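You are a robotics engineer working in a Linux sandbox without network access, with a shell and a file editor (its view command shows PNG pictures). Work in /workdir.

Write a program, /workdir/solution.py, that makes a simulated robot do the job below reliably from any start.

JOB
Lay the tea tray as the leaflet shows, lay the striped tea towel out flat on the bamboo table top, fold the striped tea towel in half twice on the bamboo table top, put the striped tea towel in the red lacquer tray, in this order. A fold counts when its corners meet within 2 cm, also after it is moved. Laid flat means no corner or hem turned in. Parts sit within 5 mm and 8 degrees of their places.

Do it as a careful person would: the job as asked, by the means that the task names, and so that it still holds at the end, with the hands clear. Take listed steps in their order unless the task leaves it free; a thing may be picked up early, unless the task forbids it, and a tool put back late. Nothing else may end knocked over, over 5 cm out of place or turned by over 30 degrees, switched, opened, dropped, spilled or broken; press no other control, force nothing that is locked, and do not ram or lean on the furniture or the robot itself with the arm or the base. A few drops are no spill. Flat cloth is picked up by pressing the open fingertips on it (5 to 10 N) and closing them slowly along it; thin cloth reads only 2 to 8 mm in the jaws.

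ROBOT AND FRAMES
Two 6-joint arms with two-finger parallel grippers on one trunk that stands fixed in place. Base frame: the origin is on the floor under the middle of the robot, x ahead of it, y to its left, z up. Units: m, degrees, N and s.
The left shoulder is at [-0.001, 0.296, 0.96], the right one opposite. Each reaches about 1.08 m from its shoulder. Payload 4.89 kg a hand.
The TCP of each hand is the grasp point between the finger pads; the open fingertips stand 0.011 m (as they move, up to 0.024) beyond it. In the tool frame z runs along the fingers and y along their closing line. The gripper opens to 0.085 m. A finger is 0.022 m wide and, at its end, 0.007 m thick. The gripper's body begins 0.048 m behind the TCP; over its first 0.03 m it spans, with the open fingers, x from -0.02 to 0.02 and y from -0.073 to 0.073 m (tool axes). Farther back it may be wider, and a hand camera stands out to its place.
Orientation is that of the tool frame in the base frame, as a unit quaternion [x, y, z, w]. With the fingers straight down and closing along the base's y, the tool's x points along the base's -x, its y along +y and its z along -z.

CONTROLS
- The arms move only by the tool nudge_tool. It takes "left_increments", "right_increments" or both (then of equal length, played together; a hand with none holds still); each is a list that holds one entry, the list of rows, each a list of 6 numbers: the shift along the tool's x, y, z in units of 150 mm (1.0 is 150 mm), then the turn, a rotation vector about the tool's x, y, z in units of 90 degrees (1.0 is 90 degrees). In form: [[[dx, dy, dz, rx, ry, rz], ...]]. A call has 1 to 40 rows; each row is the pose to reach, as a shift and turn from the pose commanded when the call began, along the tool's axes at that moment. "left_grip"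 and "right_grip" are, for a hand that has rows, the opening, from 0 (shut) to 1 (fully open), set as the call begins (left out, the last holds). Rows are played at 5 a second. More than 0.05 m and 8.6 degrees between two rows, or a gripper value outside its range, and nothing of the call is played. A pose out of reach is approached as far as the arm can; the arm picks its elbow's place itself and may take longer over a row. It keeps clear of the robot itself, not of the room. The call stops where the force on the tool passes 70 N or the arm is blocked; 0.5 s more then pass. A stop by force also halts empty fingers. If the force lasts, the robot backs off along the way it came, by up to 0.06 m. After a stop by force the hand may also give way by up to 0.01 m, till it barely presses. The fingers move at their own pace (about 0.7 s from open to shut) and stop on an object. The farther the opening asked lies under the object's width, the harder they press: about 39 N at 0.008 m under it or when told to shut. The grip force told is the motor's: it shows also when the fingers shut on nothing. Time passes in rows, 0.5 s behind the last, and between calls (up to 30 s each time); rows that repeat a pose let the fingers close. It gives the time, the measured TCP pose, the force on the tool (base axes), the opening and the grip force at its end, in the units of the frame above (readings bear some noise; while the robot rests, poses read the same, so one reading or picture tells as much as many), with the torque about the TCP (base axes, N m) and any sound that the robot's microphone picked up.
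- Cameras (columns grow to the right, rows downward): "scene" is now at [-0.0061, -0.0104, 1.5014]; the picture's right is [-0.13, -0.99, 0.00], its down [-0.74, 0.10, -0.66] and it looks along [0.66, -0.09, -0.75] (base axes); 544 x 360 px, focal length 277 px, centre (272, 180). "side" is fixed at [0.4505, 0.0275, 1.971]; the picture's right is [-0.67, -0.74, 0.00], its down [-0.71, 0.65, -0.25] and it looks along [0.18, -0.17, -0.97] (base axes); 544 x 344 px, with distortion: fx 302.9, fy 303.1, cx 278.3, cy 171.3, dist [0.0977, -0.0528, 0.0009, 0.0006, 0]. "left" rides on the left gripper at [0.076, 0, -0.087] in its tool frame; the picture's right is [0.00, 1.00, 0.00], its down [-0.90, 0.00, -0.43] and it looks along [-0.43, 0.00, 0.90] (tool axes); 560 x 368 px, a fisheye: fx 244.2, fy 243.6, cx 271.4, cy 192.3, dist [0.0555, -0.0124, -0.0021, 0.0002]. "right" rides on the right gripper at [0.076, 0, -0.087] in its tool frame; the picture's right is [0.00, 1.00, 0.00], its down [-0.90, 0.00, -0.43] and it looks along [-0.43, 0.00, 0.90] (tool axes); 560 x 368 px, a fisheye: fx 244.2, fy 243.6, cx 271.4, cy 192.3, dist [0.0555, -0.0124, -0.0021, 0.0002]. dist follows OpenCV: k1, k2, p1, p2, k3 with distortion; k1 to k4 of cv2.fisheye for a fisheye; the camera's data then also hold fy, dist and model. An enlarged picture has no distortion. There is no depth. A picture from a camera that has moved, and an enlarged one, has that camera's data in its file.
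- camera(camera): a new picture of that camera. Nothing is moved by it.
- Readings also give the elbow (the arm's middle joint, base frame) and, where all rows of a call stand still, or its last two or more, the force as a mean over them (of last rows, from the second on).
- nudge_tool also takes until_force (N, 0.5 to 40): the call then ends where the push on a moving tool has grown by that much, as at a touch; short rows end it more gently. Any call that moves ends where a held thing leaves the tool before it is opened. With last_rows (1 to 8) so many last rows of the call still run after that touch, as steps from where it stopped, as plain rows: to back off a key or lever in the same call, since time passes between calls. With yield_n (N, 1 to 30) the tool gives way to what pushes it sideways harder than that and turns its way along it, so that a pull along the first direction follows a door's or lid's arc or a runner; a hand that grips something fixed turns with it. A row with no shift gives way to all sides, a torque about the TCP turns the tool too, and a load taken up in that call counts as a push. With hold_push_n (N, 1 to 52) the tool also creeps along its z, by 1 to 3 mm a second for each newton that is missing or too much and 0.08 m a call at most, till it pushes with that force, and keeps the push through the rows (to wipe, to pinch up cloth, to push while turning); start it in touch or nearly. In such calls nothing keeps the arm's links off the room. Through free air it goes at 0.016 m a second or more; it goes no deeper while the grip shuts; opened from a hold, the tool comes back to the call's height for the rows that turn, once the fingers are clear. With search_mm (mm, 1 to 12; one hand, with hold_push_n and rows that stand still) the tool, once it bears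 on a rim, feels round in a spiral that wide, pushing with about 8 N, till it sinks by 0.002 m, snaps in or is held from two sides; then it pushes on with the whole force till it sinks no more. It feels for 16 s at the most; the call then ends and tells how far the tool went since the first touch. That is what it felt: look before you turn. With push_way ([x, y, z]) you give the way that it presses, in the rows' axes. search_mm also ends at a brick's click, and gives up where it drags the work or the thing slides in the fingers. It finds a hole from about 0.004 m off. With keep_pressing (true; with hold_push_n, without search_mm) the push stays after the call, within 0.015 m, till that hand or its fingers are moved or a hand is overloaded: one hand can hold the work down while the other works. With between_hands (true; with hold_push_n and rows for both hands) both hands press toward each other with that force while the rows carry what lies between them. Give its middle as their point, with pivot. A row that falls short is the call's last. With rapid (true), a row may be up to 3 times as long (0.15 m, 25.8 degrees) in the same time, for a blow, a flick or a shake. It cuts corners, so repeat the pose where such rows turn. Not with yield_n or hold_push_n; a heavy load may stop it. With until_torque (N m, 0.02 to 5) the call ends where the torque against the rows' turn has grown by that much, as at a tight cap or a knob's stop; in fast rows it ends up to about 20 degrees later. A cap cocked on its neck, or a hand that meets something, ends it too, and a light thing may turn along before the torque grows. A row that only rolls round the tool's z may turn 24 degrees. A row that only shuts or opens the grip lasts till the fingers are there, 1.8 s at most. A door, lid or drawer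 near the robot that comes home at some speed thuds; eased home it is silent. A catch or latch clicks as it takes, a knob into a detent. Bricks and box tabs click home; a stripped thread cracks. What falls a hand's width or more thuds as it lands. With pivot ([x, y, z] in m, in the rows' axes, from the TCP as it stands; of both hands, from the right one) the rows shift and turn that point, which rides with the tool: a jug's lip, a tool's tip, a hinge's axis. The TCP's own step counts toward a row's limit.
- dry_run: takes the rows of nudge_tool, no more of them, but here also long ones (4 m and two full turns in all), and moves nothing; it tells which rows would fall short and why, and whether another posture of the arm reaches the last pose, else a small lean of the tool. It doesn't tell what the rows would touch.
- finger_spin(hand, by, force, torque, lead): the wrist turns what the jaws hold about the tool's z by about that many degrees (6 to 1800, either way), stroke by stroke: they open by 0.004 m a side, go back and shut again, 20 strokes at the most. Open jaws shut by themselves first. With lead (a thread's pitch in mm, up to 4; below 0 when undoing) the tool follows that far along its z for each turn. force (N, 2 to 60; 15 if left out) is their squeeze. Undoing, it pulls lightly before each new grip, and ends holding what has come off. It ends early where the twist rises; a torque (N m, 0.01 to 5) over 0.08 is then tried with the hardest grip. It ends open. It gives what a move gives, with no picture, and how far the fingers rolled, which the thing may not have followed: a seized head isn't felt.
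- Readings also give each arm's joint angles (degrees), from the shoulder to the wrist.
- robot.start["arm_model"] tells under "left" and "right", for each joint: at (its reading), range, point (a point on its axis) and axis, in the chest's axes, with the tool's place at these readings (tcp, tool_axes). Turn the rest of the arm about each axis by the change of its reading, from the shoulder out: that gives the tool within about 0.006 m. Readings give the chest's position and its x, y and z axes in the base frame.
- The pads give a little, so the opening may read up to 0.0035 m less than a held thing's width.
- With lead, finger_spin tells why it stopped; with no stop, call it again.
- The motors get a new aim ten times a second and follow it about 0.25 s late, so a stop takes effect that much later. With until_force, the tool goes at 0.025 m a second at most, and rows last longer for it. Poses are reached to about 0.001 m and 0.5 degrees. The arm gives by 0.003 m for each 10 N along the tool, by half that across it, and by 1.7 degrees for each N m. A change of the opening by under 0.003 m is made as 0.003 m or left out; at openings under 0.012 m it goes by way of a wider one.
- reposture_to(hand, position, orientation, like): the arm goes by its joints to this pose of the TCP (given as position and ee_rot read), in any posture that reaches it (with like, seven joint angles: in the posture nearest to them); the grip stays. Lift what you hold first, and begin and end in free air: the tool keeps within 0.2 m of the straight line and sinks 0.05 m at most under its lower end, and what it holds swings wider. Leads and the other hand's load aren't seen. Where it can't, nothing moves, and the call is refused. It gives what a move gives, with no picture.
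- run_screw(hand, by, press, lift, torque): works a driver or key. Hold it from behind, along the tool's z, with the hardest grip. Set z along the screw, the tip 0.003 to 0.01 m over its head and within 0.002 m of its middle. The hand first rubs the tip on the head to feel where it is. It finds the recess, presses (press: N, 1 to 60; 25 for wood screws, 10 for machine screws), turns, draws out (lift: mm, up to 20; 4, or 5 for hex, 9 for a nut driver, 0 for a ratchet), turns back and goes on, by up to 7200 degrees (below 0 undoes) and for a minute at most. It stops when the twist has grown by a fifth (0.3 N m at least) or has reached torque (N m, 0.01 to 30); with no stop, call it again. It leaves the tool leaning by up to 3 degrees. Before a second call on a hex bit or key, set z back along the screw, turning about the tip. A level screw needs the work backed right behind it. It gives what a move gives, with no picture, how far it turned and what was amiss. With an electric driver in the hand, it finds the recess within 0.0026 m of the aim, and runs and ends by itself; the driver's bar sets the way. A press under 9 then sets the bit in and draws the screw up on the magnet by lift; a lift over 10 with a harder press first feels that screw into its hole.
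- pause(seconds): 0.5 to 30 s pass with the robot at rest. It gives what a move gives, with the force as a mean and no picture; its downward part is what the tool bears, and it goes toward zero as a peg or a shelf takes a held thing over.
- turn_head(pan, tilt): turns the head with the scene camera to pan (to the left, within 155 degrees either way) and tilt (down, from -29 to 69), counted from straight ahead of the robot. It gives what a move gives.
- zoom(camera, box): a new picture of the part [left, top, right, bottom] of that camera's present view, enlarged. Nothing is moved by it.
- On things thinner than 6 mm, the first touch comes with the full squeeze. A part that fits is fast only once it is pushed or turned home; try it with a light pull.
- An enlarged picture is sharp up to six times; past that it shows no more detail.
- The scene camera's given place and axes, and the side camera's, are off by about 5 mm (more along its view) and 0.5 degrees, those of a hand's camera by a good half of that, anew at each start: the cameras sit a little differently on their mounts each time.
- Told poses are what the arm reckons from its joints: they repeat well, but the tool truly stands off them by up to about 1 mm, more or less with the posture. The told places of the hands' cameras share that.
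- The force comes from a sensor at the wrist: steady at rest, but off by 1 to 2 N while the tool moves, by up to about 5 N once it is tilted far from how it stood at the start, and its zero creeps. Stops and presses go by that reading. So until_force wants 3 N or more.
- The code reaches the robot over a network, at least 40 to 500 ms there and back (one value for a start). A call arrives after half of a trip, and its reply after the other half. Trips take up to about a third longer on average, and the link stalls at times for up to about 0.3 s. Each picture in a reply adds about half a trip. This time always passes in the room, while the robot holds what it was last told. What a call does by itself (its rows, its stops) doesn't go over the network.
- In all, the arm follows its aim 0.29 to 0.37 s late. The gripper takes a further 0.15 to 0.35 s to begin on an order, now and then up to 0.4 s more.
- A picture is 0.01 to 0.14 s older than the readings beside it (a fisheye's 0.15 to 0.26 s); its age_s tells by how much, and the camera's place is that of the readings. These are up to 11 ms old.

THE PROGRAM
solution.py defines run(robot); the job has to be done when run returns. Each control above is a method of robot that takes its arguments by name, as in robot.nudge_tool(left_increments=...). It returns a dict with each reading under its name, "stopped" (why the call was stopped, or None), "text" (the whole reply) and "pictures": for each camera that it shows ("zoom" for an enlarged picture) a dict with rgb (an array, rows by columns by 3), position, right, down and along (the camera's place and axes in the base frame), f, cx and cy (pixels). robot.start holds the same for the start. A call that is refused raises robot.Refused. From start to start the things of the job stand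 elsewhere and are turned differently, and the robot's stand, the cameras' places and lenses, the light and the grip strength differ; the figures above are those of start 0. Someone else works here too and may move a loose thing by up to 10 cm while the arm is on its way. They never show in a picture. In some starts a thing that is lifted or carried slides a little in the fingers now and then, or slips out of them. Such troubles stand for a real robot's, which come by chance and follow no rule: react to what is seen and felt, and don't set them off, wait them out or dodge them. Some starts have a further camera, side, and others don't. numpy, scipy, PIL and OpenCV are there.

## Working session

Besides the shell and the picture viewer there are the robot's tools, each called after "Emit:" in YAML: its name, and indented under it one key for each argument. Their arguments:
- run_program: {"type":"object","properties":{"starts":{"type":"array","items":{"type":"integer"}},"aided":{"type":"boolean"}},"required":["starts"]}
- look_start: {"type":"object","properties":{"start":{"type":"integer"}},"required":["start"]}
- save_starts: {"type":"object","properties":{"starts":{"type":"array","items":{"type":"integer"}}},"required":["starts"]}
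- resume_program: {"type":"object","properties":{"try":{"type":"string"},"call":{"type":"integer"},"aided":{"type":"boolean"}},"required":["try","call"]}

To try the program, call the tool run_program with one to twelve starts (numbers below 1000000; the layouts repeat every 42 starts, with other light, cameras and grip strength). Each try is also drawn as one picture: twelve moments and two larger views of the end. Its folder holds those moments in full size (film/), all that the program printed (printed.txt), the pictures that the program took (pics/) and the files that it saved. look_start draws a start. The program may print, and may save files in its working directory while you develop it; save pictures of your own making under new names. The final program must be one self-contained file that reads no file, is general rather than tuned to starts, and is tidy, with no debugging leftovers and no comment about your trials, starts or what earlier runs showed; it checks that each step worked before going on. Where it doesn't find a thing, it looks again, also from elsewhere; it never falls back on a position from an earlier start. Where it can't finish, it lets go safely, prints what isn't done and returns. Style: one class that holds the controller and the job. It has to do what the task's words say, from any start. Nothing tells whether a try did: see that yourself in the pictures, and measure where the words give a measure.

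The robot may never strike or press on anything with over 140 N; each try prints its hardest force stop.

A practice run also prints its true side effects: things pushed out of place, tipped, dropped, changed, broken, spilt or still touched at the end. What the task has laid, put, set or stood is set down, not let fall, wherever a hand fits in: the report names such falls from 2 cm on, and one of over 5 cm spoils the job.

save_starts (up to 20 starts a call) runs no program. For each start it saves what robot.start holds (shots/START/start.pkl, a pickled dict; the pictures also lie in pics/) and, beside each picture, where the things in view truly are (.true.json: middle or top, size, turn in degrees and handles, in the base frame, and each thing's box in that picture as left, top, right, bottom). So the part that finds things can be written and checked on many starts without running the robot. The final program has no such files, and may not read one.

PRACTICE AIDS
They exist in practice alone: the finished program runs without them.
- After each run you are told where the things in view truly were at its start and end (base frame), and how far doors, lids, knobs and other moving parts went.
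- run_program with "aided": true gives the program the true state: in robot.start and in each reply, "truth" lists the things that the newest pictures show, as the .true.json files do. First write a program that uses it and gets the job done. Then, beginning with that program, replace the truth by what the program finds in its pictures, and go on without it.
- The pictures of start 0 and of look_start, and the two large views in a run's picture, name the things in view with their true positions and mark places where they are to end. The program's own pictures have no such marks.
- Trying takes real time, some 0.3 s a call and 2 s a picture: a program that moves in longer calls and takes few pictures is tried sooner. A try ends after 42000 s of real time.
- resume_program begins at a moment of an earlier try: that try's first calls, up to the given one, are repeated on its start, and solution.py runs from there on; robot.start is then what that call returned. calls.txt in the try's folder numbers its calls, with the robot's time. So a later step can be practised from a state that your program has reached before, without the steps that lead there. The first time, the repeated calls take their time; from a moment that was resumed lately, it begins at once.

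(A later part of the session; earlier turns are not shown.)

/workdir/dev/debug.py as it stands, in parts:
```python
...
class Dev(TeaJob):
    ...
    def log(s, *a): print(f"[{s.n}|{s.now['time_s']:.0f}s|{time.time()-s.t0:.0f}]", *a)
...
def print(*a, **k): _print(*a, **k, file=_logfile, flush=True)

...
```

```bash
cd /workdir && python3 dev/sum.py 025 | sed -n '/025_start3/,/025_start5/p' | cut -c1-200; cat dev/hooks.py dev/debug.py dev/sum.py dev/lk2.py dev/util.py dev/e9.py dev/mk.sh
```

```text
== 025_start3 [383|942s|4846
   103  open 0.26  False ([110, 220, 206, 154], 0.0182, [1, 8, 17, 6]) area 0.249
   118  short p2.4/2.4 (short!) (short!) t417 DOUBLED open 0.52  False ([249, 125, 246, 438], 0.0152, [3, 2, 7, 3]) area 0.522
   133  short p3.2/2.7 (short!) t328 DOUBLED open 0.66  False ([274, 371, 141, 363], 0.0192, [1, 5, 25, 1]) area 0.677
   148  p2.4/1.6 short (short!) t232 DRAWN open 0.87  False ([348, 252, 359, 265], 0.0224, [4, 3, 20, 6]) area 0.867
   170  p2.7/2.4 edge (short!) t252 FLAT open 1.0  True ([354, 292, 357, 297], 0.0039, [1, 2, 3, 2]) area 1.001
   187  p2.0/2.4 (short!) open 0.51 FOLD1 3 28  True ([358, 147, 359, 149], 0.004, [3, 1, 3, 5]) area 1.020
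   209  (short!) (short!) (gap!) (short!) p4.0/3.2 (short!) open 0.27 FOLD2 37[27 26  5]  False ([177, 167, 193, 146], 0.0145, [12, 2, 20, 2]) area 1.090
   213  ! the fold came out uneven. open 0.27  False ([177, 166, 194, 147], 0.0144, [13, 2, 19, 2]) area 0.273
   228  short p3.6/2.4 (short!) t173 DOUBLED open 0.38  False ([303, 141, 161, 288], 0.0313, [38, 1, 5, 8]) area 0.376
   243  short p2.4/6.4 t320 DOUBLED open 0.57  False ([192, 177, 303, 390], 0.0147, [6, 6, 10, 13]) area 0.581
   258  p6.0/3.2 short (short!) t215 DRAWN open 0.95  False ([361, 270, 337, 296], 0.0087, [7, 4, 5, 4]) area 0.943
   280  p2.4/2.7 edge (short!) t262 FLAT open 1.0  True ([357, 291, 355, 298], 0.0034, [5, 2, 1, 3]) area 1.001
   297  p4.4/2.0 (short!) (short!) (short!) open 0.52 FOLD1 9 12  True ([356, 147, 361, 151], 0.0044, [2, 1, 2, 6]) area 1.023
   319  (short!) (short!) (gap!) (short!) (short!) p4.4/4.0 (short!) (short!) open 0.28 FOLD2 75[66 36 12]  False ([184, 156, 211, 144], 0.0181, [8, 1, 24, 6]) area 1.119
   323  ! the fold came out uneven. open 0.28  False ([183, 157, 212, 144], 0.0181, [7, 1, 24, 7]) area 0.281
   338  short p2.0/10.0 (short!) (short!) t214 DOUBLED open 0.59  False ([147, 313, 305, 317], 0.0423, [1, 5, 35, 74]) area 0.603
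   353  p2.4/2.0 short (short!) t263 DRAWN open 0.56  False ([321, 390, 212, 178], 0.0236, [32, 42, 33, 5]) area 0.577
   368  p7.2/2.4 (short!) t276 DOUBLED open 0.78  False ([283, 322, 249, 311], 0.0252, [1, 3, 11, 1]) area 0.798
   383  p2.4/2.4 short (short!) (short!) t223 DRAWN open 0.95  False ([341, 278, 358, 299], 0.0096, [4, 2, 4, 8]) area 0.959
   END  KeyError: 'time'
== 025_start4 [373|898s|4929
   97  open 0.21  False ([111, 192, 145, 168], 0.0209, [3, 3, 3, 6]) area 0.208
   112  short p2.8/5.9 (short!) t388 DOUBLED open 0.47  False ([269, 134, 220, 464], 0.0162, [0, 12, 1, 12]) area 0.459
   127  p2.4/2.4 short t213 DRAWN open 0.86  False ([314, 240, 370, 297], 0.038, [5, 0, 15, 13]) area 0.863
   149  p3.8/2.4 edge (short!) t261 FLAT open 0.99  True ([354, 291, 358, 297], 0.0038, [1, 2, 5, 3]) area 0.998
   166  p5.9/2.4 (short!) (short!) open 0.51 FOLD1 5 31  True ([355, 147, 360, 148], 0.0038, [1, 0, 6, 5]) area 1.011
   172  (stop!) (short!) (short!) (gap!) p39.9/40.3 ! a hand was stopped on its way (stopped in ro (short!) open 0.51  False ([355, 146, 359, 147], 0.0037, [2, 0, 6, 3]) area 0.504
   187  short p3.8/3.8 (short!) (short!) t331 DOUBLED open 0.66  False ([140, 339, 267, 369], 0.0153, [4, 1, 6, 1]) area 0.662
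   208  p4.6/2.8 short (short!) t217 ! the towel has left the fingers. open 0.21  False ([216, 166, 123, 118], 0.019, [28, 5, 4, 3]) area 0.210
   223  p5.6/3.5 (short!) (short!) t184 DOUBLED open 0.2  False ([125, 125, 173, 216], 0.0141, [4, 1, 6, 17]) area 0.203
   238  short p3.5/3.2 (short!) t180 DOUBLED open 0.38  False ([202, 173, 244, 189], 0.0371, [8, 2, 8, 3]) area 0.379
   253  short p3.8/2.8 t390 DOUBLED open 0.33  False ([138, 266, 195, 248], 0.0394, [4, 0, 2, 2]) area 0.330
   268  short p6.3/3.2 t407 DOUBLED open 0.34  False ([194, 282, 194, 225], 0.0334, [8, 7, 2, 1]) area 0.336
   283  p3.8/3.2 short t179 DRAWN open 0.72  False ([363, 206, 320, 243], 0.0259, [10, 17, 11, 4]) area 0.721
   298  p3.5/3.2 (short!) t393 DOUBLED open 0.52  False ([237, 222, 171, 427], 0.0363, [3, 1, 6, 33]) area 0.526
   313  p5.6/9.5 short t184 DRAWN open 0.7  False ([323, 217, 361, 212], 0.023, [1, 11, 7, 19]) area 0.700
   328  p2.4/9.5 t395 DOUBLED open 0.5  False ([217, 158, 231, 408], 0.0232, [6, 1, 3, 1]) area 0.511
   343  p2.8/3.8 short t195 DRAWN open 0.76  False ([363, 232, 324, 228], 0.0174, [16, 4, 8, 6]) area 0.751
   358  p3.5/3.2 (short!) t375 DOUBLED open 0.49  False ([274, 225, 115, 403], 0.0181, [19, 13, 1, 1]) area 0.502
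   373  p10.1/6.3 short (short!) (short!) t230 DRAWN open 0.88  False ([355, 285, 308, 295], 0.0276, [12, 6, 17, 11]) area 0.889
   END  KeyError: 'time'
== 025_start5 [225|500s|2187
V={}; LIMIT=4800
trace('take_part','set_part_down','locate','inspect_tray','hang_taut','take_ends','lay_doubled','take_short_edge','take_edge','draw_over_edge','lay_flat','stroke_out','fetch','put_towel_down','put_in_tray','find_red_tray','lay_tea_tray')
_brief=brief
def brief(v): return 'view' if isinstance(v,dict) and 'towel' in v else _brief(v)
def carry(s,*a,**k):
    try: TeaJob.carry(s,*a,**k)
    finally: s.snap('carry')
def pinch(s,p,*a,**k):
    n=s.n
    try: TeaJob.pinch(s,p,*a,**k)
    finally: s.log('pinch',brief(p),'retry' if s.n-n>5+5*k.get('layered',0) else '',[s.opening(h) for h in p])
    if 'layered' in k or 'force' in k: peek(s,'pinched',list(p),.06)
def slip_off(s,hands,by):
    peek(s,'laid',hands,.09); TeaJob.slip_off(s,hands,by)
def survey(s,*a):
    old,s.tag=s.tag,'survey'; v=TeaJob.survey(s,*a); s.tag=old; return v
Dev.carry=carry; Dev.pinch=pinch; Dev.survey=survey; Dev.slip_off=slip_off; _lies=lies_as
def lies_as(view,size,tol):
    r=fit_sheet(view); ok=_lies(view,size,tol); S.cloth('check%d'%round(np.log2(TOWEL.prod()/size.prod())))
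    S.log('SHEET',ok is not None,r and (np.round(1000*norm(r[0]-np.roll(r[0],-1,0))).tolist(),brief(r[1]),np.round(1000*norm(outline(view)[0]-r[0][:,None]).min(1)).tolist()),'area %.3f'%(view['towel'].sum()*VIEW_STEP**2/size.prod())); checkpoint(S)
    if time.time()-S.t0>LIMIT and size.prod()>.1: raise KeyError('time')
    return ok
def peek(s,tag,hands=('right',),r=.07):
    old,s.tag=s.tag,tag
    for h in hands: s.look(h,s.tip(h),r)
    s.tag=old; s.cloth(tag); s.log('   tips',[np.round(1000*(s.tip(h)-(s.front,s.wall,TABLE))).tolist() for h in HANDS],[s.now[h+'_force'] for h in HANDS])
def meet(s,tag):
    c=np.array(s.truth['striped tea towel'][0]['own_corners']); d=norm(c[:,None]-c)[np.triu_indices(4,1)]
    s.log('MEET',tag,np.round(1000*d).astype(int).tolist())


import time, pickle, traceback
np.set_printoptions(precision=4, suppress=True, linewidth=200)
class Dev(TeaJob):
    def __init__(s, robot):
        s.t0 = time.time(); s.n = 0; s.truth = {}; s.tag = ''
        s.note(robot.start)
        super().__init__(robot)
    def note(s, r):
        names = {t['name'] for t in r.get('truth', [])}
        for n in names: s.truth[n] = [t for t in r['truth'] if t['name'] == n]
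    def call(s, name, **kw):
        r = super().call(name, **kw); s.n += 1; s.note(r)
        if r.get('stopped') and 'as much as was asked' not in r['stopped']: s.log('STOP', r['stopped'])
        for k in r:
            if 'sound' in k or 'heard' in k or 'short' in k: s.log(k, r[k])
        return r
    def log(s, *a): print(f"[{s.n}|{s.now['time_s']:.0f}s|{time.time()-s.t0:.0f}]", *a)
    def look(s, hand, *a, **k): return s.keep(super().look(hand, *a, **k), hand)
    def look_ahead(s, *a): return s.keep(super().look_ahead(*a), 'scene')
    def gap(s):
        B=[np.vstack([arm_balls(s.arm[h],s.joints(h)),np.c_[s.frame(h)[0]+hand_hull(s.opening(h))@s.frame(h)[1].T,np.zeros(len(hand_hull(0)))]]) for h in HANDS]
        return (norm(B[0][:,None,:3]-B[1][None,:,:3])-B[0][:,3:]-B[1][:,3]).min()
    def play(s, rows, grip=None, **o):
        r=super().play(rows,grip,**o)
        for h,p in rows.items():
            e=norm(s.at(h)[:3]-p[-1][:3])
            if e>.004 and not o: s.log('SHORT',h,brief(p[-1]),brief(s.at(h)),s.now['text'][:200].replace('\n',' | '))
        if s.gap()<.015: s.log('GAP',s.gap())
        return r
    def cloth(s,tag):
        t=s.truth.get('striped tea towel')
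        if t: s.log('TOWEL',tag,np.round((np.array(t[0]['own_corners'])-(s.front,s.wall,TABLE))*1000).astype(int).tolist(),t[0]['lies_open'],t[0]['top_z'],[s.opening(h) for h in HANDS])
    def snap(s,tag,z=.82):
        old,s.tag=s.tag,'snap'; s.look_ahead(vec(s.front+.17,s.wall+.5,z),.36); s.tag=old; s.cloth(tag)
    def keep(s, pic, hand):
        d = {k: v for k, v in pic.items() if k not in ('tone','rgb','mask')}
        d.update(png=cv2.imencode('.png',np.dstack([pic['rgb'],pic['mask']]))[1], truth=dict(s.truth), hand=hand, tag=s.tag, now={k:v for k,v in s.now.items() if k not in('pictures','truth')})
        pickle.dump(d, open(f'look{s.n:03d}.pkl', 'wb'))
        return pic

def brief(v):
    if isinstance(v, dict): return 'pic' if 'rgb' in v else {k: brief(x) for k, x in v.items()}
    if isinstance(v, np.ndarray): return v.round(4).tolist() if v.size <= 12 else f'arr{v.shape}'
    if isinstance(v, (list, tuple)): return [brief(x) for x in v[:8]]
    if isinstance(v, (float, np.floating)): return round(float(v), 4)
    if isinstance(v, np.bool_): return bool(v)
    return v
def trace(*names):
    for name in names:
        def wrapit(name=name):
            f = getattr(TeaJob, name)
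            def g(s, *a, **k):
                old, s.tag = s.tag, name
                r = f(s, *a, **k); s.tag = old
                s.log(name, brief(a), '->', brief(r)); return r
            setattr(Dev, name, g)
        wrapit()
def tracef(*names):
    for name in names:
        def wrapit(name=name):
            f = globals()[name]
            def g(*a, **k):
                r = f(*a, **k); print('   ', name, brief(a), '->', brief(r)); return r
            globals()[name] = g
        wrapit()
_logfile = open('log.txt', 'w')
_print = print
def print(*a, **k): _print(*a, **k, file=_logfile, flush=True)

import base64, zlib, types
def checkpoint(s, name=''):
    d = {k: v for k, v in s.__dict__.items() if k not in ('robot', 'first', 'now', 't0')}
    pickle.dump(d, open(f'state{s.n:03d}.pkl', 'wb')); s.log('CHECKPOINT', s.n, name)
def resumed(robot):
    first, state = pickle.loads(zlib.decompress(base64.b64decode(BLOB)))
    s = Dev(types.SimpleNamespace(start=first)); s.robot = robot; s.__dict__.update(state)
    s.call('pause', seconds=0.5)
    return s
import glob,re,sys,numpy as np
for d in sorted(glob.glob('/workdir/runs/'+sys.argv[1]+'*'),key=lambda d:(int(d.split('start')[1]),d)):
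    L=open(d+'/log.txt').read().splitlines(); print('==',d.split('/')[-1],*[l.split('VARIANT')[1] for l in L if 'VARIANT' in l],[l.split(']')[0] for l in L if l.startswith('[')][-1]); row=''
    for l in L:
        n=l[1:].split('|')[0]
        if ' pinch {' in l: row+=' p'+'R'*('retry' in l)+'/'.join('%.1f'%(1000*x) for x in eval(l[l.rindex('['):]))
        if 'TOWEL check' in l:
            row+=' open '+l.split(']]')[1].split()[0]; c=np.array(eval(l[l.index('[['):l.index(']]')+2])); k=l.split('check')[1][0]
            D=np.sort([np.linalg.norm(c[i]-c[j]) for i in range(4) for j in range(i)])
            if k=='1': row+=' FOLD1 %.0f %.0f'%tuple(D[:2])
            if k=='2': row+=' FOLD2 %.0f'%D[-1]+str(np.ptp(c,axis=0))
        if '] hang_taut' in l: row+=' t%.0f'%(1000*float(l.split('->')[1]))
        for a,b in (('] lay_doubled','DOUBLED'),('] take_short_edge','short'),('] take_edge','edge'),('] draw_over','DRAWN'),('] lay_flat','FLAT'),('] stroke_out','STROKE'),('] fetch','FETCH'),('] SHORT','(short!)'),('] STOP','(stop!)'),('] GAP','(gap!)')):
            if a in l: row+=' '+b
        if 'SHEET' in l: print('  ',n,row,l.split('SHEET')[1].replace('.0,',',').replace('.0]',']')); row=''
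        if 'anew' in l or 'Stopped' in l: row+=' !'+l.split(':')[1][:45]
    print('   END',row,[l for l in L if l][-1][:120])
# usage: lk2.py cols width run:lo-hi ...
exec(open('/workdir/dev/util.py').read())
a=sys.argv; w=int(a[2]); L=[]
for spec in a[3:]:
    r,g=spec.split(':'); lo,hi=map(int,(g.split('-')*2)[:2])
    L+=[lookpic(f) for f in sorted(glob.glob(f'/workdir/runs/{r.replace("_","_start")}/look*.pkl')) if lo<=int(f.split('look')[-1][:-4])<=hi]
im=lambda p:cv2.resize(p['rgb'],(w,w*p['rgb'].shape[0]//p['rgb'].shape[1]),interpolation=cv2.INTER_AREA)
montage([im(p) for p in L],'view/m.jpg',int(a[1]),1,[p['file'].split('start')[-1][:-4].replace('look','')+' '+p['tag'] for p in L])
import glob, json, pickle, sys
sys.path.insert(0,'/workdir/dev')
from montage import montage
from PIL import Image
for f in sorted(glob.glob('/workdir/src/[0-3]*.py')): exec(compile(open(f).read(),f,'exec'))
np.set_printoptions(precision=4, suppress=True, linewidth=200)
def truth(i):
    T={}
    for f in glob.glob(f'/workdir/shots/{i}/pics/*.true.json'):
        for t in json.load(open(f))['things']: T[t['name'],tuple(t.get('centre',t.get('top')))]=t
    return list(T.values())
def prep(pic):
    pic['tone']=(pic['rgb'].astype(np.float32)+1)/wood_colour(pic['rgb'],pic['mask']); return pic
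def startpic(i,h):
    st=pickle.load(open(f'/workdir/shots/{i}/start.pkl','rb')); pic=st['pictures'][h]
    pic['mask']=unhidden(pic,np.array(st[h+'_position'])+finger_blocks(st[h+'_gripper_width'])@Rotation.from_quat(st[h+'_ee_rot']).as_matrix().T) if h!='scene' else np.ones(pic['rgb'].shape[:2],np.uint8)
    return prep(pic)
def filepic(f):
    pic={k:(np.array(v) if isinstance(v,list) else v) for k,v in json.load(open(f.replace('.png','.json'))).items()}
    pic['rgb']=np.array(Image.open(f).convert('RGB')); pic['mask']=np.ones(pic['rgb'].shape[:2],np.uint8)
    return prep(pic)
def disp(tone,seen=None):
    im=np.clip(tone*np.array([190,150,95]),0,255).astype(np.uint8)
    if seen is not None: im[~seen]=im[~seen]//2+np.array([60,0,60],np.uint8)
    return im
def flip(im): return np.ascontiguousarray(im[::-1,::-1])
def lookpic(f):
    p=pickle.load(open(f,'rb')); im=cv2.imdecode(p.pop('png'),cv2.IMREAD_UNCHANGED); p['rgb']=np.ascontiguousarray(im[...,:3]); p['mask']=np.ascontiguousarray(im[...,3]); p['file']=f
    return prep(p)
def looks(pat,tag=None):
    out=[]
    for f in sorted(glob.glob(f'/workdir/runs/{pat}/**/look*.pkl',recursive=True)):
        p=lookpic(f)
        if tag is None or p['tag']==tag: out.append(p)
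    return out
def drawview(pic,view,marks=(),truthc=None):
    tone,seen=sample(pic,view['points']); im=np.ascontiguousarray(disp(tone,seen)); o=view['points'][0,0,:2]
    px=lambda p:tuple(np.round((np.asarray(p)[:2]-o)/VIEW_STEP).astype(int)[::-1].tolist())
    im[view['towel']&~grown(view['towel'],-1)]=(255,255,0)
    tips=find_tips(view)
    for t,d,f in tips: cv2.line(im,px(t),px(t+.026*d),(255,0,0) if f<1 else (0,0,255),1)
    for c in truthc if truthc is not None else []: cv2.circle(im,px(c),3,(255,0,255),1)
    for m in marks: cv2.circle(im,px(m),2,(0,255,0),-1)
    im=flip(im)
    for t,d,f in tips:
        u=px(t); cv2.putText(im,'%.1f'%f,(im.shape[1]-u[0]+3,im.shape[0]-u[1]),0,.35,(0,0,0),1)
    return im
def run(robot):
    global S
    s=S=Dev(robot)
    try:
        s.work(); s.log('END')
    except Exception: print(traceback.format_exc())
cd /workdir; cat src/[0-8]*.py dev/debug.py dev/hooks.py $1 > solution.py; python3 -c "import ast;ast.parse(open('solution.py').read())"
```

```bash
cd /workdir; awk '/^\[14[89]\|/,/^\[18[0-9]\|/' runs/025_start4/log.txt | cut -c1-420; echo; awk '/^\[168\|/,/^\[190\|/' runs/025_start5/log.txt | cut -c1-420
```

```text
[149|326s|1437] TOWEL check0 [[19, 612, 1], [369, 606, 1], [379, 320, 2], [26, 316, 2]] 0.99 0.751 [0.0, 0.0847]
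[149|326s|1437] SHEET True ([354.0, 291.0, 358.0, 297.0], 0.0038, [1.0, 2.0, 5.0, 3.0]) area 0.998
[149|326s|1437] CHECKPOINT 149 
[153|341s|1514] pinch {'left': [0.4723, -0.1235, 0.7673, 0.0923, 20.0, 0.0322], 'right': [0.7879, -0.123, 0.7649, 0.0923, 0.0, 0.0]}  [0.0059, 0.0024]
[155|341s|1518] TOWEL pinched [[20, 595, 1], [374, 594, 1], [382, 337, 2], [28, 331, 2]] 0.88 0.757 [0.0059, 0.0024]
[155|341s|1518]    tips [[51.0, 466.0, 4.0], [355.0, 467.0, 2.0]] [[-0.1, 2.0, 8.7], [0.5, -0.5, 7.2]]
[156|346s|1556] SHORT right [0.7798, 0.0385, 0.9213, 0.0223, 0.229, -0.2293] [0.7795, 0.0382, 0.9169, 0.2292, -0.1144, -0.1148] time_s: 345.9 | left_position: [0.4674, 0.0373, 0.9199] | left_ee_rot: [-0.003, 0.984, 0.001, 0.176] | left_force: [-0.2, -0.1, 0.1] | left_mean force: [-0.18, 0.14, 0.05] | left_wrist_torque: [-0.02, -0.02, 0.
[157|346s|1558] TOWEL carry [[13, 613, 21], [359, 613, 27], [368, 605, 19], [17, 613, 21]] 0.12 0.909 [0.0021, 0.0024]
[159|349s|1586] TOWEL carry [[15, 591, 4], [365, 590, 4], [370, 588, 2], [20, 561, 1]] 0.49 0.763 [0.0021, 0.0024]
[161|349s|1591] TOWEL laid [[15, 591, 4], [365, 590, 3], [370, 588, 1], [20, 562, 1]] 0.49 0.763 [0.0021, 0.0024]
[161|349s|1591]    tips [[42.0, 459.0, 14.0], [347.0, 459.0, 11.0]] [[-0.6, 2.5, 0.9], [-0.3, 0.2, 1.3]]
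[164|356s|1623] SHORT left [0.483, 0.301, 1.0111, 0.0, 0.0, 0.0] [0.4685, -0.1472, 0.8973, -0.1214, 19.5321, 33.369] time_s: 355.9 | left_position: [0.4685, -0.1472, 0.8973] | left_ee_rot: [0.001, 0.944, 0.286, 0.167] | left_force: [-0.7, 1.6, -0.2] | left_wrist_torque: [-0.16, -0.11, -0.15] | left_gripper_width: 0.022 | left_g
[166|359s|1629] TOWEL check1 [[15, 592, 4], [365, 590, 3], [370, 589, 1], [20, 562, 1]] 0.51 0.758 [0.022, 0.0847]
[166|359s|1629] SHEET True ([355.0, 147.0, 360.0, 148.0], 0.0038, [1.0, 0.0, 6.0, 5.0]) area 1.011
[166|359s|1629] CHECKPOINT 166 
[167|364s|1641] STOP stopped in row 16 (left hand): the force on the tool passed its limit at 73 N (the readings are from after the stop) (hand on the other arm); the commanded pose is now the measured one
[167|364s|1641] SHORT left [0.6221, -0.0133, 0.7976, -90.0788, -0.0275, -20.0] [0.5736, -0.0571, 0.8303, -79.7581, 7.0874, -1.888] time_s: 364.4 | left_position: [0.5736, -0.0571, 0.8303] | left_ee_rot: [0.64, 0.766, 0.027, 0.058] | left_force: [-0.4, 1.1, -0.8] | left_wrist_torque: [-0.19, 0.04, 0.0] | left_gripper_width: 0.0399 | left_grip
[167|364s|1641] SHORT right [0.622, -0.1169, 0.7967, 89.9212, 0.0138, 10.0] [0.6376, -0.0996, 0.9108, 69.6736, -3.6357, 6.8298] time_s: 364.4 | left_position: [0.5736, -0.0571, 0.8303] | left_ee_rot: [0.64, 0.766, 0.027, 0.058] | left_force: [-0.4, 1.1, -0.8] | left_wrist_torque: [-0.19, 0.04, 0.0] | left_gripper_width: 0.0399 | left_grip
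[167|364s|1641] GAP -0.018817251979138847
[167|364s|1641] pinch {'left': [0.6221, -0.0133, 0.7676, -90.0788, -0.0275, -20.0], 'right': [0.622, -0.1169, 0.7667, 89.9212, 0.0138, 10.0]}  [0.0399, 0.0403]
Beginning the towel anew: a hand was stopped on its way (stopped in row 16 (left hand): the force on the tool passed its limit at 73 N (the readings are from after the stop) (hand on the other arm); the commanded pose is now the measured one).
[167|364s|1641] put_towel_down [] -> None
[168|368s|1649] SHORT left [0.483, 0.301, 1.0111, 0.0, 0.0, 0.0] [0.4822, 0.3042, 1.0028, 1.1459, -1.928, -1.967] time_s: 368.1 | left_position: [0.4822, 0.3042, 1.0028] | left_ee_rot: [-0.01, 1.0, -0.017, -0.017] | left_force: [0.7, -0.6, 0.3] | left_wrist_torque: [0.11, 0.1, -0.01] | left_gripper_width: 0.0399 | left_gripp
[170|371s|1656] find_red_tray [] -> [[0.7158, 0.2017], -5.4924]
[172|374s|1663] TOWEL check0 [[15, 592, 4], [365, 590, 3], [370, 589, 1], [20, 562, 1]] 0.51 0.758 [0.0399, 0.0847]
[172|374s|1663] SHEET False ([355.0, 146.0, 359.0, 147.0], 0.0037, [2.0, 0.0, 6.0, 3.0]) area 0.504
[172|374s|1663] CHECKPOINT 172 
[172|374s|1663] take_short_edge ['view'] -> None
[176|391s|1770] pinch {'left': [0.47, -0.02, 0.7665, -50.0845, 6.4166, -7.6699], 'right': [0.7764, -0.1197, 0.7665, 134.3337, -6.9884, 7.1528]}  [0.0038, 0.0038]
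[176|391s|1770] take_ends ['view', 1] -> True
[177|395s|1803] SHORT left [0.7012, 0.089, 1.0825, -90.0, 0.0, 0.0] [0.7013, 0.0874, 1.0784, -90.081, 0.081, 0.0809] time_s: 394.6 | left_position: [0.7013, 0.0874, 1.0784] | left_ee_rot: [0.708, 0.707, 0.001, 0.0] | left_force: [-0.7, 0.5, -0.8] | left_mean force: [-0.49, 0.64, -0.59] | left_wrist_torque: [-0.09, -0.07, 0.03
[177|395s|1803] SHORT right [0.7012, -0.2091, 1.0825, 90.0, 0.0, 0.0] [0.701, -0.2074, 1.0784, 89.8379, -0.1628, -0.486] time_s: 394.6 | left_position: [0.7013, 0.0874, 1.0784] | left_ee_rot: [0.708, 0.707, 0.001, 0.0] | left_force: [-0.7, 0.5, -0.8] | left_mean force: [-0.49, 0.64, -0.59] | left_wrist_torque: [-0.09, -0.07, 0.03
[178|395s|1805] TOWEL carry [[269, 710, 318], [285, 391, 214], [286, 310, 228], [261, 607, 82]] 0.17 1.073 [0.0032, 0.0035]
[180|398s|1838] TOWEL carry [[269, 731, 319], [269, 408, 229], [275, 293, 222], [252, 596, 98]] 0.12 1.074 [0.0032, 0.0038]

[168|369s|1458] TOWEL check0 [[4, 568, 1], [357, 587, 1], [380, 302, 5], [28, 275, 1]] 0.99 0.747 [0.0, 0.0852]
[168|369s|1458] SHEET True ([355.0, 290.0, 355.0, 296.0], 0.0039, [2.0, 1.0, 2.0, 4.0]) area 0.994
[168|369s|1458] CHECKPOINT 168 
[172|384s|1529] pinch {'left': [0.5689, -0.273, 0.7673, 3.5619, 19.9614, 1.2425], 'right': [0.8831, -0.2535, 0.7649, 3.5619, 0.0, 0.0]}  [0.004, 0.0036]
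[174|384s|1533] TOWEL pinched [[4, 552, 1], [359, 573, 1], [381, 317, 5], [29, 290, 1]] 0.9 0.759 [0.004, 0.0036]
[174|384s|1533]    tips [[46.0, 420.0, 4.0], [349.0, 441.0, 3.0]] [[-1.4, -1.4, 7.6], [0.6, 0.7, 8.0]]
[175|386s|1554] SHORT left [0.5698, -0.0893, 0.9235, 0.047, 20.0472, -0.2693] [0.572, -0.2666, 0.8501, 1.5123, 20.0293, 0.4946] time_s: 386.5 | left_position: [0.572, -0.2666, 0.8501] | left_ee_rot: [-0.013, 0.985, 0.002, 0.174] | left_force: [-0.5, -1.1, -0.3] | left_wrist_torque: [0.12, -0.08, 0.06] | left_gripper_width: 0.002 | left_gr
[175|386s|1554] SHORT right [0.8816, -0.0874, 0.9213, 0.1074, 0.4618, 0.1008] [0.8837, -0.261, 0.8623, 0.9167, -0.1155, 0.1137] time_s: 386.5 | left_position: [0.572, -0.2666, 0.8501] | left_ee_rot: [-0.013, 0.985, 0.002, 0.174] | left_force: [-0.5, -1.1, -0.3] | left_wrist_torque: [0.12, -0.08, 0.06] | left_gripper_width: 0.002 | left_gr
[176|386s|1555] TOWEL carry [[18, 514, 1], [369, 509, 1], [374, 357, 1], [23, 343, 1]] 0.54 0.851 [0.002, 0.0024]
[177|388s|1564] SHORT left [0.5678, -0.2681, 0.7733, 0.047, 26.1249, 26.7896] [0.5719, -0.2503, 0.8553, 1.047, 20.0332, 0.2982] time_s: 387.8 | left_position: [0.5719, -0.2503, 0.8553] | left_ee_rot: [-0.009, 0.985, 0.001, 0.174] | left_force: [-0.5, -1.0, -0.3] | left_wrist_torque: [0.11, -0.09, 0.06] | left_gripper_width: 0.002 | left_g
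[177|388s|1564] SHORT right [0.8816, -0.2695, 0.7703, 0.1074, 0.4618, 35.1008] [0.8832, -0.2382, 0.8673, 0.9167, -0.1155, 0.1137] time_s: 387.8 | left_position: [0.5719, -0.2503, 0.8553] | left_ee_rot: [-0.009, 0.985, 0.001, 0.174] | left_force: [-0.5, -1.0, -0.3] | left_wrist_torque: [0.11, -0.09, 0.06] | left_gripper_width: 0.002 | left_g
[178|388s|1565] TOWEL carry [[18, 514, 1], [369, 509, 1], [375, 389, 1], [25, 363, 1]] 0.46 0.855 [0.002, 0.0024]
[180|388s|1569] TOWEL laid [[18, 514, 1], [369, 509, 1], [375, 389, 1], [25, 363, 1]] 0.46 0.855 [0.002, 0.0024]
[180|388s|1569]    tips [[45.0, 443.0, 92.0], [348.0, 455.0, 103.0]] [[-0.5, -1.0, -0.3], [-0.9, -0.8, 0.1]]
[181|390s|1579] SHORT left [0.5719, -0.2503, 0.8623, 1.047, 20.0332, 0.2982] [0.5718, -0.2502, 0.8568, 1.047, 20.0321, 0.4133] time_s: 390.3 | left_position: [0.5718, -0.2502, 0.8568] | left_ee_rot: [-0.009, 0.985, 0.002, 0.174] | left_force: [-0.8, -1.0, 0.0] | left_wrist_torque: [0.08, -0.12, 0.03] | left_gripper_width: 0.022 | left_gr
[182|392s|1580] SHORT left [0.5718, -0.2802, 0.8868, 1.047, 20.0321, 0.4133] [0.5717, -0.2525, 0.8591, 1.047, 20.0321, 0.4133] time_s: 391.5 | left_position: [0.5717, -0.2525, 0.8591] | left_ee_rot: [-0.009, 0.985, 0.002, 0.174] | left_force: [-0.4, -0.8, 0.2] | left_wrist_torque: [0.07, -0.04, 0.04] | left_gripper_width: 0.022 | left_gr
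[182|392s|1580] SHORT right [0.8834, -0.2685, 0.9035, 0.9167, -0.0018, 0.2292] [0.8836, -0.2497, 0.8849, 0.9167, -0.0018, 0.2292] time_s: 391.5 | left_position: [0.5717, -0.2525, 0.8591] | left_ee_rot: [-0.009, 0.985, 0.002, 0.174] | left_force: [-0.4, -0.8, 0.2] | left_wrist_torque: [0.07, -0.04, 0.04] | left_gripper_width: 0.022 | left_gr
[183|392s|1582] SHORT left [0.585, 0.197, 1.0111, 0.0, 0.0, 0.0] [0.5716, -0.2525, 0.8633, 1.047, 20.0321, 0.4133] time_s: 392.4 | left_position: [0.5716, -0.2525, 0.8633] | left_ee_rot: [-0.009, 0.985, 0.002, 0.174] | left_force: [-0.4, -0.7, -0.5] | left_wrist_torque: [0.07, -0.09, 0.01] | left_gripper_width: 0.022 | left_g
[185|395s|1586] TOWEL check1 [[12, 516, 1], [361, 510, 1], [369, 395, 5], [19, 361, 1]] 0.5 0.756 [0.022, 0.0852]
[185|395s|1586] SHEET False None area 0.972
[185|395s|1586] CHECKPOINT 185 
Beginning the towel anew: the fold came out uneven.
[185|395s|1586] put_towel_down [] -> None
[188|401s|1595] find_red_tray [] -> [[0.7805, 0.0747], -19.3845]
[190|403s|1599] TOWEL check0 [[12, 516, 1], [361, 510, 1], [369, 395, 5], [19, 361, 1]] 0.5 0.756 [0.022, 0.0852]
```

```bash
cd /workdir && python3 dev/lk2.py 4 480 025_4:149-166
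```

```text
(no output)
```

View /workdir/view/m.jpg

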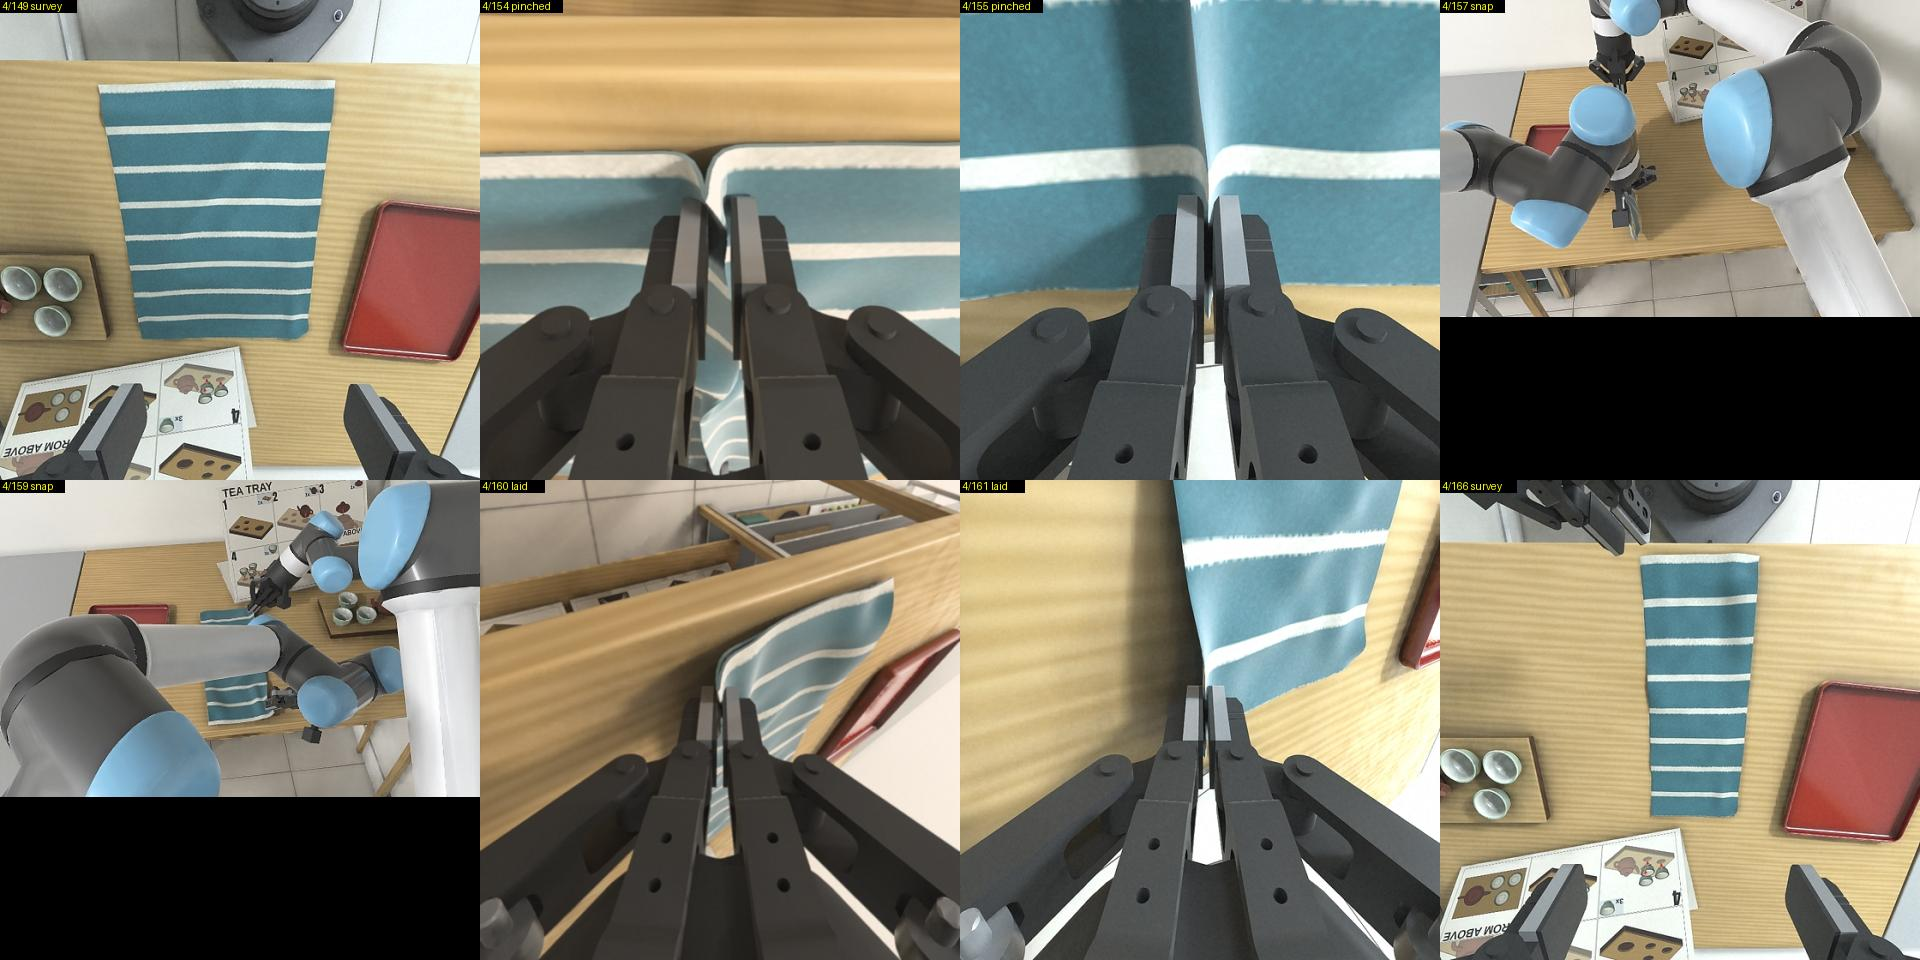

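```bash
cd /workdir && cat > dev/fs.py <<'E'
# fold summary: python3 dev/fs.py '025*' 1|2
import glob,sys,re,numpy as np
for d in sorted(glob.glob('/workdir/runs/'+sys.argv[1]),key=lambda d:(int(d.split('start')[1]),d)):
    L=open(d+'/log.txt').read().splitlines()
    for i,l in enumerate(L):
        if 'TOWEL check'+sys.argv[2] in l:
            j=max(k for k in range(i) if 'TOWEL check' in L[k])
            if 'check'+sys.argv[2] in L[j]: continue
            print('==',d.split('/')[-1],L[j].split('|')[0][1:],l.split('|')[0][1:])
            for m in L[j:i+1]:
                if 'TOWEL' in m and 'laid' not in m: print('  ',m.split('TOWEL')[1].replace(', ',' ')[:120])
                if ' tips' in m: print('        ',m.split('tips')[1].split(']]')[0].replace('.0','').replace(', ',' '))
E
python3 dev/fs.py '025*' 1 | grep -v check1; grep -h -m1 -A0 "^\[175" runs/025_start5/log.txt | head -1 | cut -c1-100; sed -n 175,177p runs/025_start5/calls.txt | cut -c1-300; grep -n "def travel" -A32 src/50_tea.py
```

```text
== 025_start0 184 201
    check0 [[13 605 1] [365 622 1] [375 331 12] [28 310 1]] 0.99 0.752 [0.0 0.0853]
    pinched [[11 585 1] [367 606 1] [377 347 11] [29 327 1]] 0.89 0.756 [0.0036 0.0025]
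          [[52 460 4] [354 475 0
    carry [[10 632 29] [362 614 23] [362 606 24] [19 605 21]] 0.12 0.91 [0.0022 0.0025]
    carry [[8 575 2] [362 583 6] [364 583 1] [10 575 1]] 0.5 0.762 [0.0022 0.0025]
          [[44 450 14] [346 450 9
== 025_start1 192 209
    check0 [[383 627 1] [30 619 9] [29 328 1] [383 333 1]] 1.0 0.749 [0.0 0.0852]
    pinched [[385 611 1] [32 601 9] [28 345 1] [385 353 1]] 0.9 0.756 [0.0029 0.0024]
          [[57 476 4] [361 483 1
    carry [[370 631 21] [25 662 32] [16 660 43] [363 633 19]] 0.14 0.907 [0.0029 0.0024]
    carry [[371 594 3] [19 592 9] [6 580 1] [362 596 4]] 0.51 0.762 [0.0029 0.0024]
          [[43 463 14] [348 463 8
== 025_start3 170 187
    check0 [[27 611 1] [382 590 1] [365 297 1] [11 317 7]] 1.0 0.749 [0.0 0.0853]
    pinched [[27 595 1] [383 573 1] [368 313 1] [14 334 8]] 0.9 0.764 [0.002 0.0024]
          [[47 461 4] [352 444 0
    carry [[20 614 21] [369 617 22] [371 613 20] [18 600 26]] 0.11 0.908 [0.002 0.0024]
    carry [[18 583 1] [370 585 7] [372 583 6] [26 556 1]] 0.49 0.763 [0.002 0.002]
          [[43 452 13] [347 453 10
== 025_start3 280 297
    check0 [[376 608 11] [22 606 3] [24 313 1] [379 317 1]] 1.0 0.751 [0.0 0.0853]
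    pinched [[377 594 9] [22 587 3] [25 325 1] [381 334 1]] 0.89 0.756 [0.0044 0.002]
          [[50 460 3] [356 463 0
    carry [[367 645 23] [23 622 22] [15 613 22] [365 631 23]] 0.09 0.909 [0.002 0.002]
    carry [[369 583 13] [16 585 5] [10 576 1] [366 584 6]] 0.5 0.765 [0.002 0.002]
          [[42 452 14] [347 452 11
== 025_start4 149 166
    check0 [[19 612 1] [369 606 1] [379 320 2] [26 316 2]] 0.99 0.751 [0.0 0.0847]
    pinched [[20 595 1] [374 594 1] [382 337 2] [28 331 2]] 0.88 0.757 [0.0059 0.0024]
          [[51 466 4] [355 467 2
    carry [[13 613 21] [359 613 27] [368 605 19] [17 613 21]] 0.12 0.909 [0.0021 0.0024]
    carry [[15 591 4] [365 590 4] [370 588 2] [20 561 1]] 0.49 0.763 [0.0021 0.0024]
          [[42 459 14] [347 459 11
== 025_start5 168 185
    check0 [[4 568 1] [357 587 1] [380 302 5] [28 275 1]] 0.99 0.747 [0.0 0.0852]
    pinched [[4 552 1] [359 573 1] [381 317 5] [29 290 1]] 0.9 0.759 [0.004 0.0036]
          [[46 420 4] [349 441 3
    carry [[18 514 1] [369 509 1] [374 357 1] [23 343 1]] 0.54 0.851 [0.002 0.0024]
    carry [[18 514 1] [369 509 1] [375 389 1] [25 363 1]] 0.46 0.855 [0.002 0.0024]
          [[45 443 92] [348 455 103
== 025_start8 165 182
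    check0 [[49 614 1] [403 577 2] [376 288 6] [23 320 2]] 1.0 0.75 [0.0 0.0848]
    pinched [[49 597 1] [403 561 2] [382 304 6] [29 336 2]] 0.89 0.762 [0.0024 0.0024]
          [[67 463 4] [372 432 0
    carry [[29 492 14] [384 494 19] [383 479 22] [37 488 14]] 0.1 0.905 [0.0024 0.0024]
    carry [[8 593 3] [365 593 9] [367 591 2] [11 590 1]] 0.5 0.763 [0.0024 0.0024]
          [[42 460 13] [348 463 10
== 025_start9 198 215
    check0 [[375 631 11] [22 622 1] [27 329 1] [383 342 1]] 0.99 0.751 [0.0 0.0848]
    pinched [[375 616 10] [21 596 1] [22 354 1] [381 356 1]] 0.87 0.755 [0.0032 0.0029]
          [[56 473 4] [360 484 0
    carry [[365 635 21] [19 636 21] [3 635 39] [357 625 19]] 0.1 0.907 [0.0024 0.0029]
    carry [[365 589 13] [13 591 1] [0 572 3] [358 591 1]] 0.5 0.763 [0.0024 0.0029]
          [[43 457 13] [347 458 11
== 025_start9 326 343
    check0 [[377 608 18] [29 617 1] [24 321 1] [381 324 1]] 1.0 0.758 [0.0 0.0852]
    pinched [[380 594 16] [29 598 1] [25 335 1] [382 338 1]] 0.91 0.761 [0.0024 0.0024]
          [[58 466 4] [361 466 -0
    carry [[363 647 27] [18 631 18] [14 632 21] [362 629 20]] 0.11 0.907 [0.0024 0.0024]
    carry [[362 584 19] [14 592 2] [8 587 2] [367 589 4]] 0.5 0.763 [0.0024 0.0024]
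          [[43 458 14] [346 458 10
== 025_start13 204 221
    check0 [[380 600 1] [31 590 10] [28 298 3] [382 302 1]] 0.99 0.75 [0.0 0.0847]
    pinched [[382 582 1] [30 569 11] [23 328 4] [379 319 1]] 0.86 0.761 [0.0033 0.0029]
          [[59 441 4] [364 450 1
    carry [[365 601 19] [17 622 28] [0 616 55] [352 602 18]] 0.12 0.914 [0.0029 0.0029]
    carry [[366 567 4] [15 563 9] [-4 540 3] [353 567 1]] 0.5 0.768 [0.0029 0.0029]
          [[43 433 14] [346 434 11
== 025_start13 278 295
    check0 [[382 595 6] [32 594 13] [24 305 1] [378 300 4]] 1.0 0.753 [0.0 0.0847]
    pinched [[383 578 4] [32 576 12] [18 333 1] [373 316 4]] 0.87 0.759 [0.0059 0.0029]
          [[55 447 4] [362 447 1
    carry [[366 606 19] [22 634 34] [8 630 54] [353 596 18]] 0.12 0.912 [0.0024 0.0029]
    carry [[369 567 6] [18 561 11] [0 541 6] [356 568 1]] 0.5 0.764 [0.0024 0.0029]
          [[43 433 13] [348 435 11
== 025_start17 199 216
    check0 [[385 319 1] [30 294 6] [10 584 9] [362 610 3]] 0.99 0.75 [0.0 0.0848]
    pinched [[386 336 1] [30 312 4] [11 571 8] [365 594 3]] 0.9 0.757 [0.0056 0.0048]
          [[49 438 2] [351 461 0
    carry [[379 362 1] [24 350 4] [21 541 11] [371 548 1]] 0.63 0.834 [0.002 0.0024]
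    carry [[380 377 1] [26 356 6] [22 541 12] [371 548 1]] 0.6 0.838 [0.002 0.0024]
          [[49 451 80] [349 464 83
== 025_start21 199 216
    check0 [[16 310 1] [374 313 1] [369 608 3] [16 602 1]] 1.0 0.748 [0.0 0.0853]
    pinched [[19 324 1] [376 332 1] [371 591 3] [18 583 1]] 0.91 0.759 [0.0019 0.0025]
          [[48 456 4] [354 462 1
    carry [[14 615 20] [362 588 21] [366 625 20] [19 620 24]] 0.11 0.908 [0.0019 0.0025]
    carry [[8 571 1] [367 573 1] [366 574 6] [13 571 4]] 0.51 0.764 [0.0019 0.0025]
          [[42 440 14] [348 441 11
[175|386s|1554] SHORT left [0.5698, -0.0893, 0.9235, 0.047, 20.0472, -0.2693] [0.572, -0.2666, 0.850
175 386.5 s nudge_tool
176 386.6 s zoom
177 387.8 s nudge_tool
19:    def travel(self, targets, height=TRAVEL, **how):
20-        stopped = self.move({h: self.route(h, p, height) for h, p in targets.items()}, hold=1, **how)
21-        if stopped:
22-            raise RuntimeError(f"a hand was stopped on its way ({stopped})")
23-
24-    def find_workplace(self):
25-        """Finds the table's edges, the leaflet and the tea tray, and how the right camera sits."""
26-        self.travel({"left": LEFT_REST, "right": pose((0.6, -0.3, 1.1))})
27-        for x, y in ((0.6, -0.3), (0.5, -0.3), (0.7, -0.3), (0.55, -0.2)):
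28-            self.travel({"right": self.leaned("right", vec(x, y, 1.1))})
29-            self.front, self.wall = find_table(self.look("right"))
30-            if self.front is not None and self.wall is not None:
31-                break
32-        else:
33-            raise RuntimeError("the table's edges were not found")
34-        for attempt in range(4):
35-            pic = self.overview(attempt)
36-            tray = find_tea_tray(pic)
37-            views = [] if tray is None else [self.view_tray(tray, yaw) for yaw in (-75, 0, 75)]
38-            fitted = views and fit_mount(views, tray)
39-            if fitted:
40-                self.mount["right"], self.tray = fitted
41-                pic = remounted(pic, self.mount["right"])
42-                self.front, self.wall = (old if new is None else new
43-                                         for old, new in zip((self.front, self.wall), find_table(pic)))
44-                self.back = find_leaflet(pic, self.tray[0] + TRAY_HALF[1])
45-                return
46-        raise RuntimeError("the tea tray was not found")
47-
48-    def view_tray(self, tray, yaw):
49-        spot = on_tray(tray, (0.015, 0), TRAY_TOP)[0]
50-        self.travel({"right": self.leaned("right", spot + vec(0.03 * towards(yaw), 0.15), yaw)}, grip=OPEN)
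51-        return self.look("right", spot, 0.12)
```

```bash
cd /workdir; python3 dev/fs.py '025*' 2 | grep -v check2; python3 dev/lk2.py 6 320 025_0:211-223 025_8:192-204 025_3:307-319
```

```text
== 025_start0 201 223
    check1 [[8 576 2] [362 583 6] [364 583 1] [10 575 1]] 0.51 0.757 [0.022 0.0853]
    pinched [[32 567 2] [337 577 7] [341 575 1] [33 567 1]] 0.42 0.77 [0.0086 0.0047]
          [[188 551 5] [191 465 2
    carry [[311 574 26] [324 568 31] [315 569 23] [314 565 18]] 0.06 0.941 [0.0036 0.0047]
    carry [[259 578 1] [268 570 11] [274 569 3] [277 565 1]] 0.25 0.776 [0.0032 0.0043]
          [[120 542 14] [121 457 12
== 025_start3 187 209
    check1 [[18 583 1] [370 585 7] [372 583 6] [26 556 1]] 0.51 0.756 [0.022 0.0853]
    pinched [[44 582 2] [336 587 6] [341 586 6] [44 581 1]] 0.43 0.772 [0.004 0.0032]
          [[193 557 5] [191 469 3
    carry [[312 573 28] [319 549 26] [320 544 12] [333 556 26]] 0.07 0.943 [0.0036 0.0032]
    carry [[256 580 7] [269 564 5] [283 554 6] [268 574 10]] 0.25 0.775 [0.0036 0.0032]
          [[121 545 14] [120 461 12
== 025_start3 297 319
    check1 [[369 583 14] [16 585 5] [10 576 1] [366 584 6]] 0.52 0.755 [0.022 0.0853]
    pinched [[348 569 14] [52 591 4] [42 584 1] [356 563 8]] 0.43 0.77 [0.0044 0.004]
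          [[189 556 7] [189 468 2
    carry [[335 572 29] [279 573 39] [298 571 24] [327 546 2]] 0.07 0.94 [0.0032 0.0036]
    carry [[275 567 13] [232 579 1] [267 568 1] [298 542 6]] 0.26 0.774 [0.0032 0.0036]
          [[121 546 14] [119 459 13
== 025_start8 182 204
    check1 [[8 593 3] [365 593 9] [367 591 2] [11 590 1]] 0.51 0.749 [0.0224 0.0848]
    pinched [[40 588 4] [335 588 8] [345 582 1] [34 579 1]] 0.43 0.772 [0.0052 0.004]
          [[190 565 5] [190 477 2
    carry [[294 581 24] [323 574 26] [313 566 13] [301 556 9]] 0.06 0.944 [0.004 0.0036]
    carry [[260 583 7] [269 576 16] [280 568 4] [280 557 1]] 0.25 0.778 [0.004 0.0036]
          [[120 554 14] [120 467 12
```

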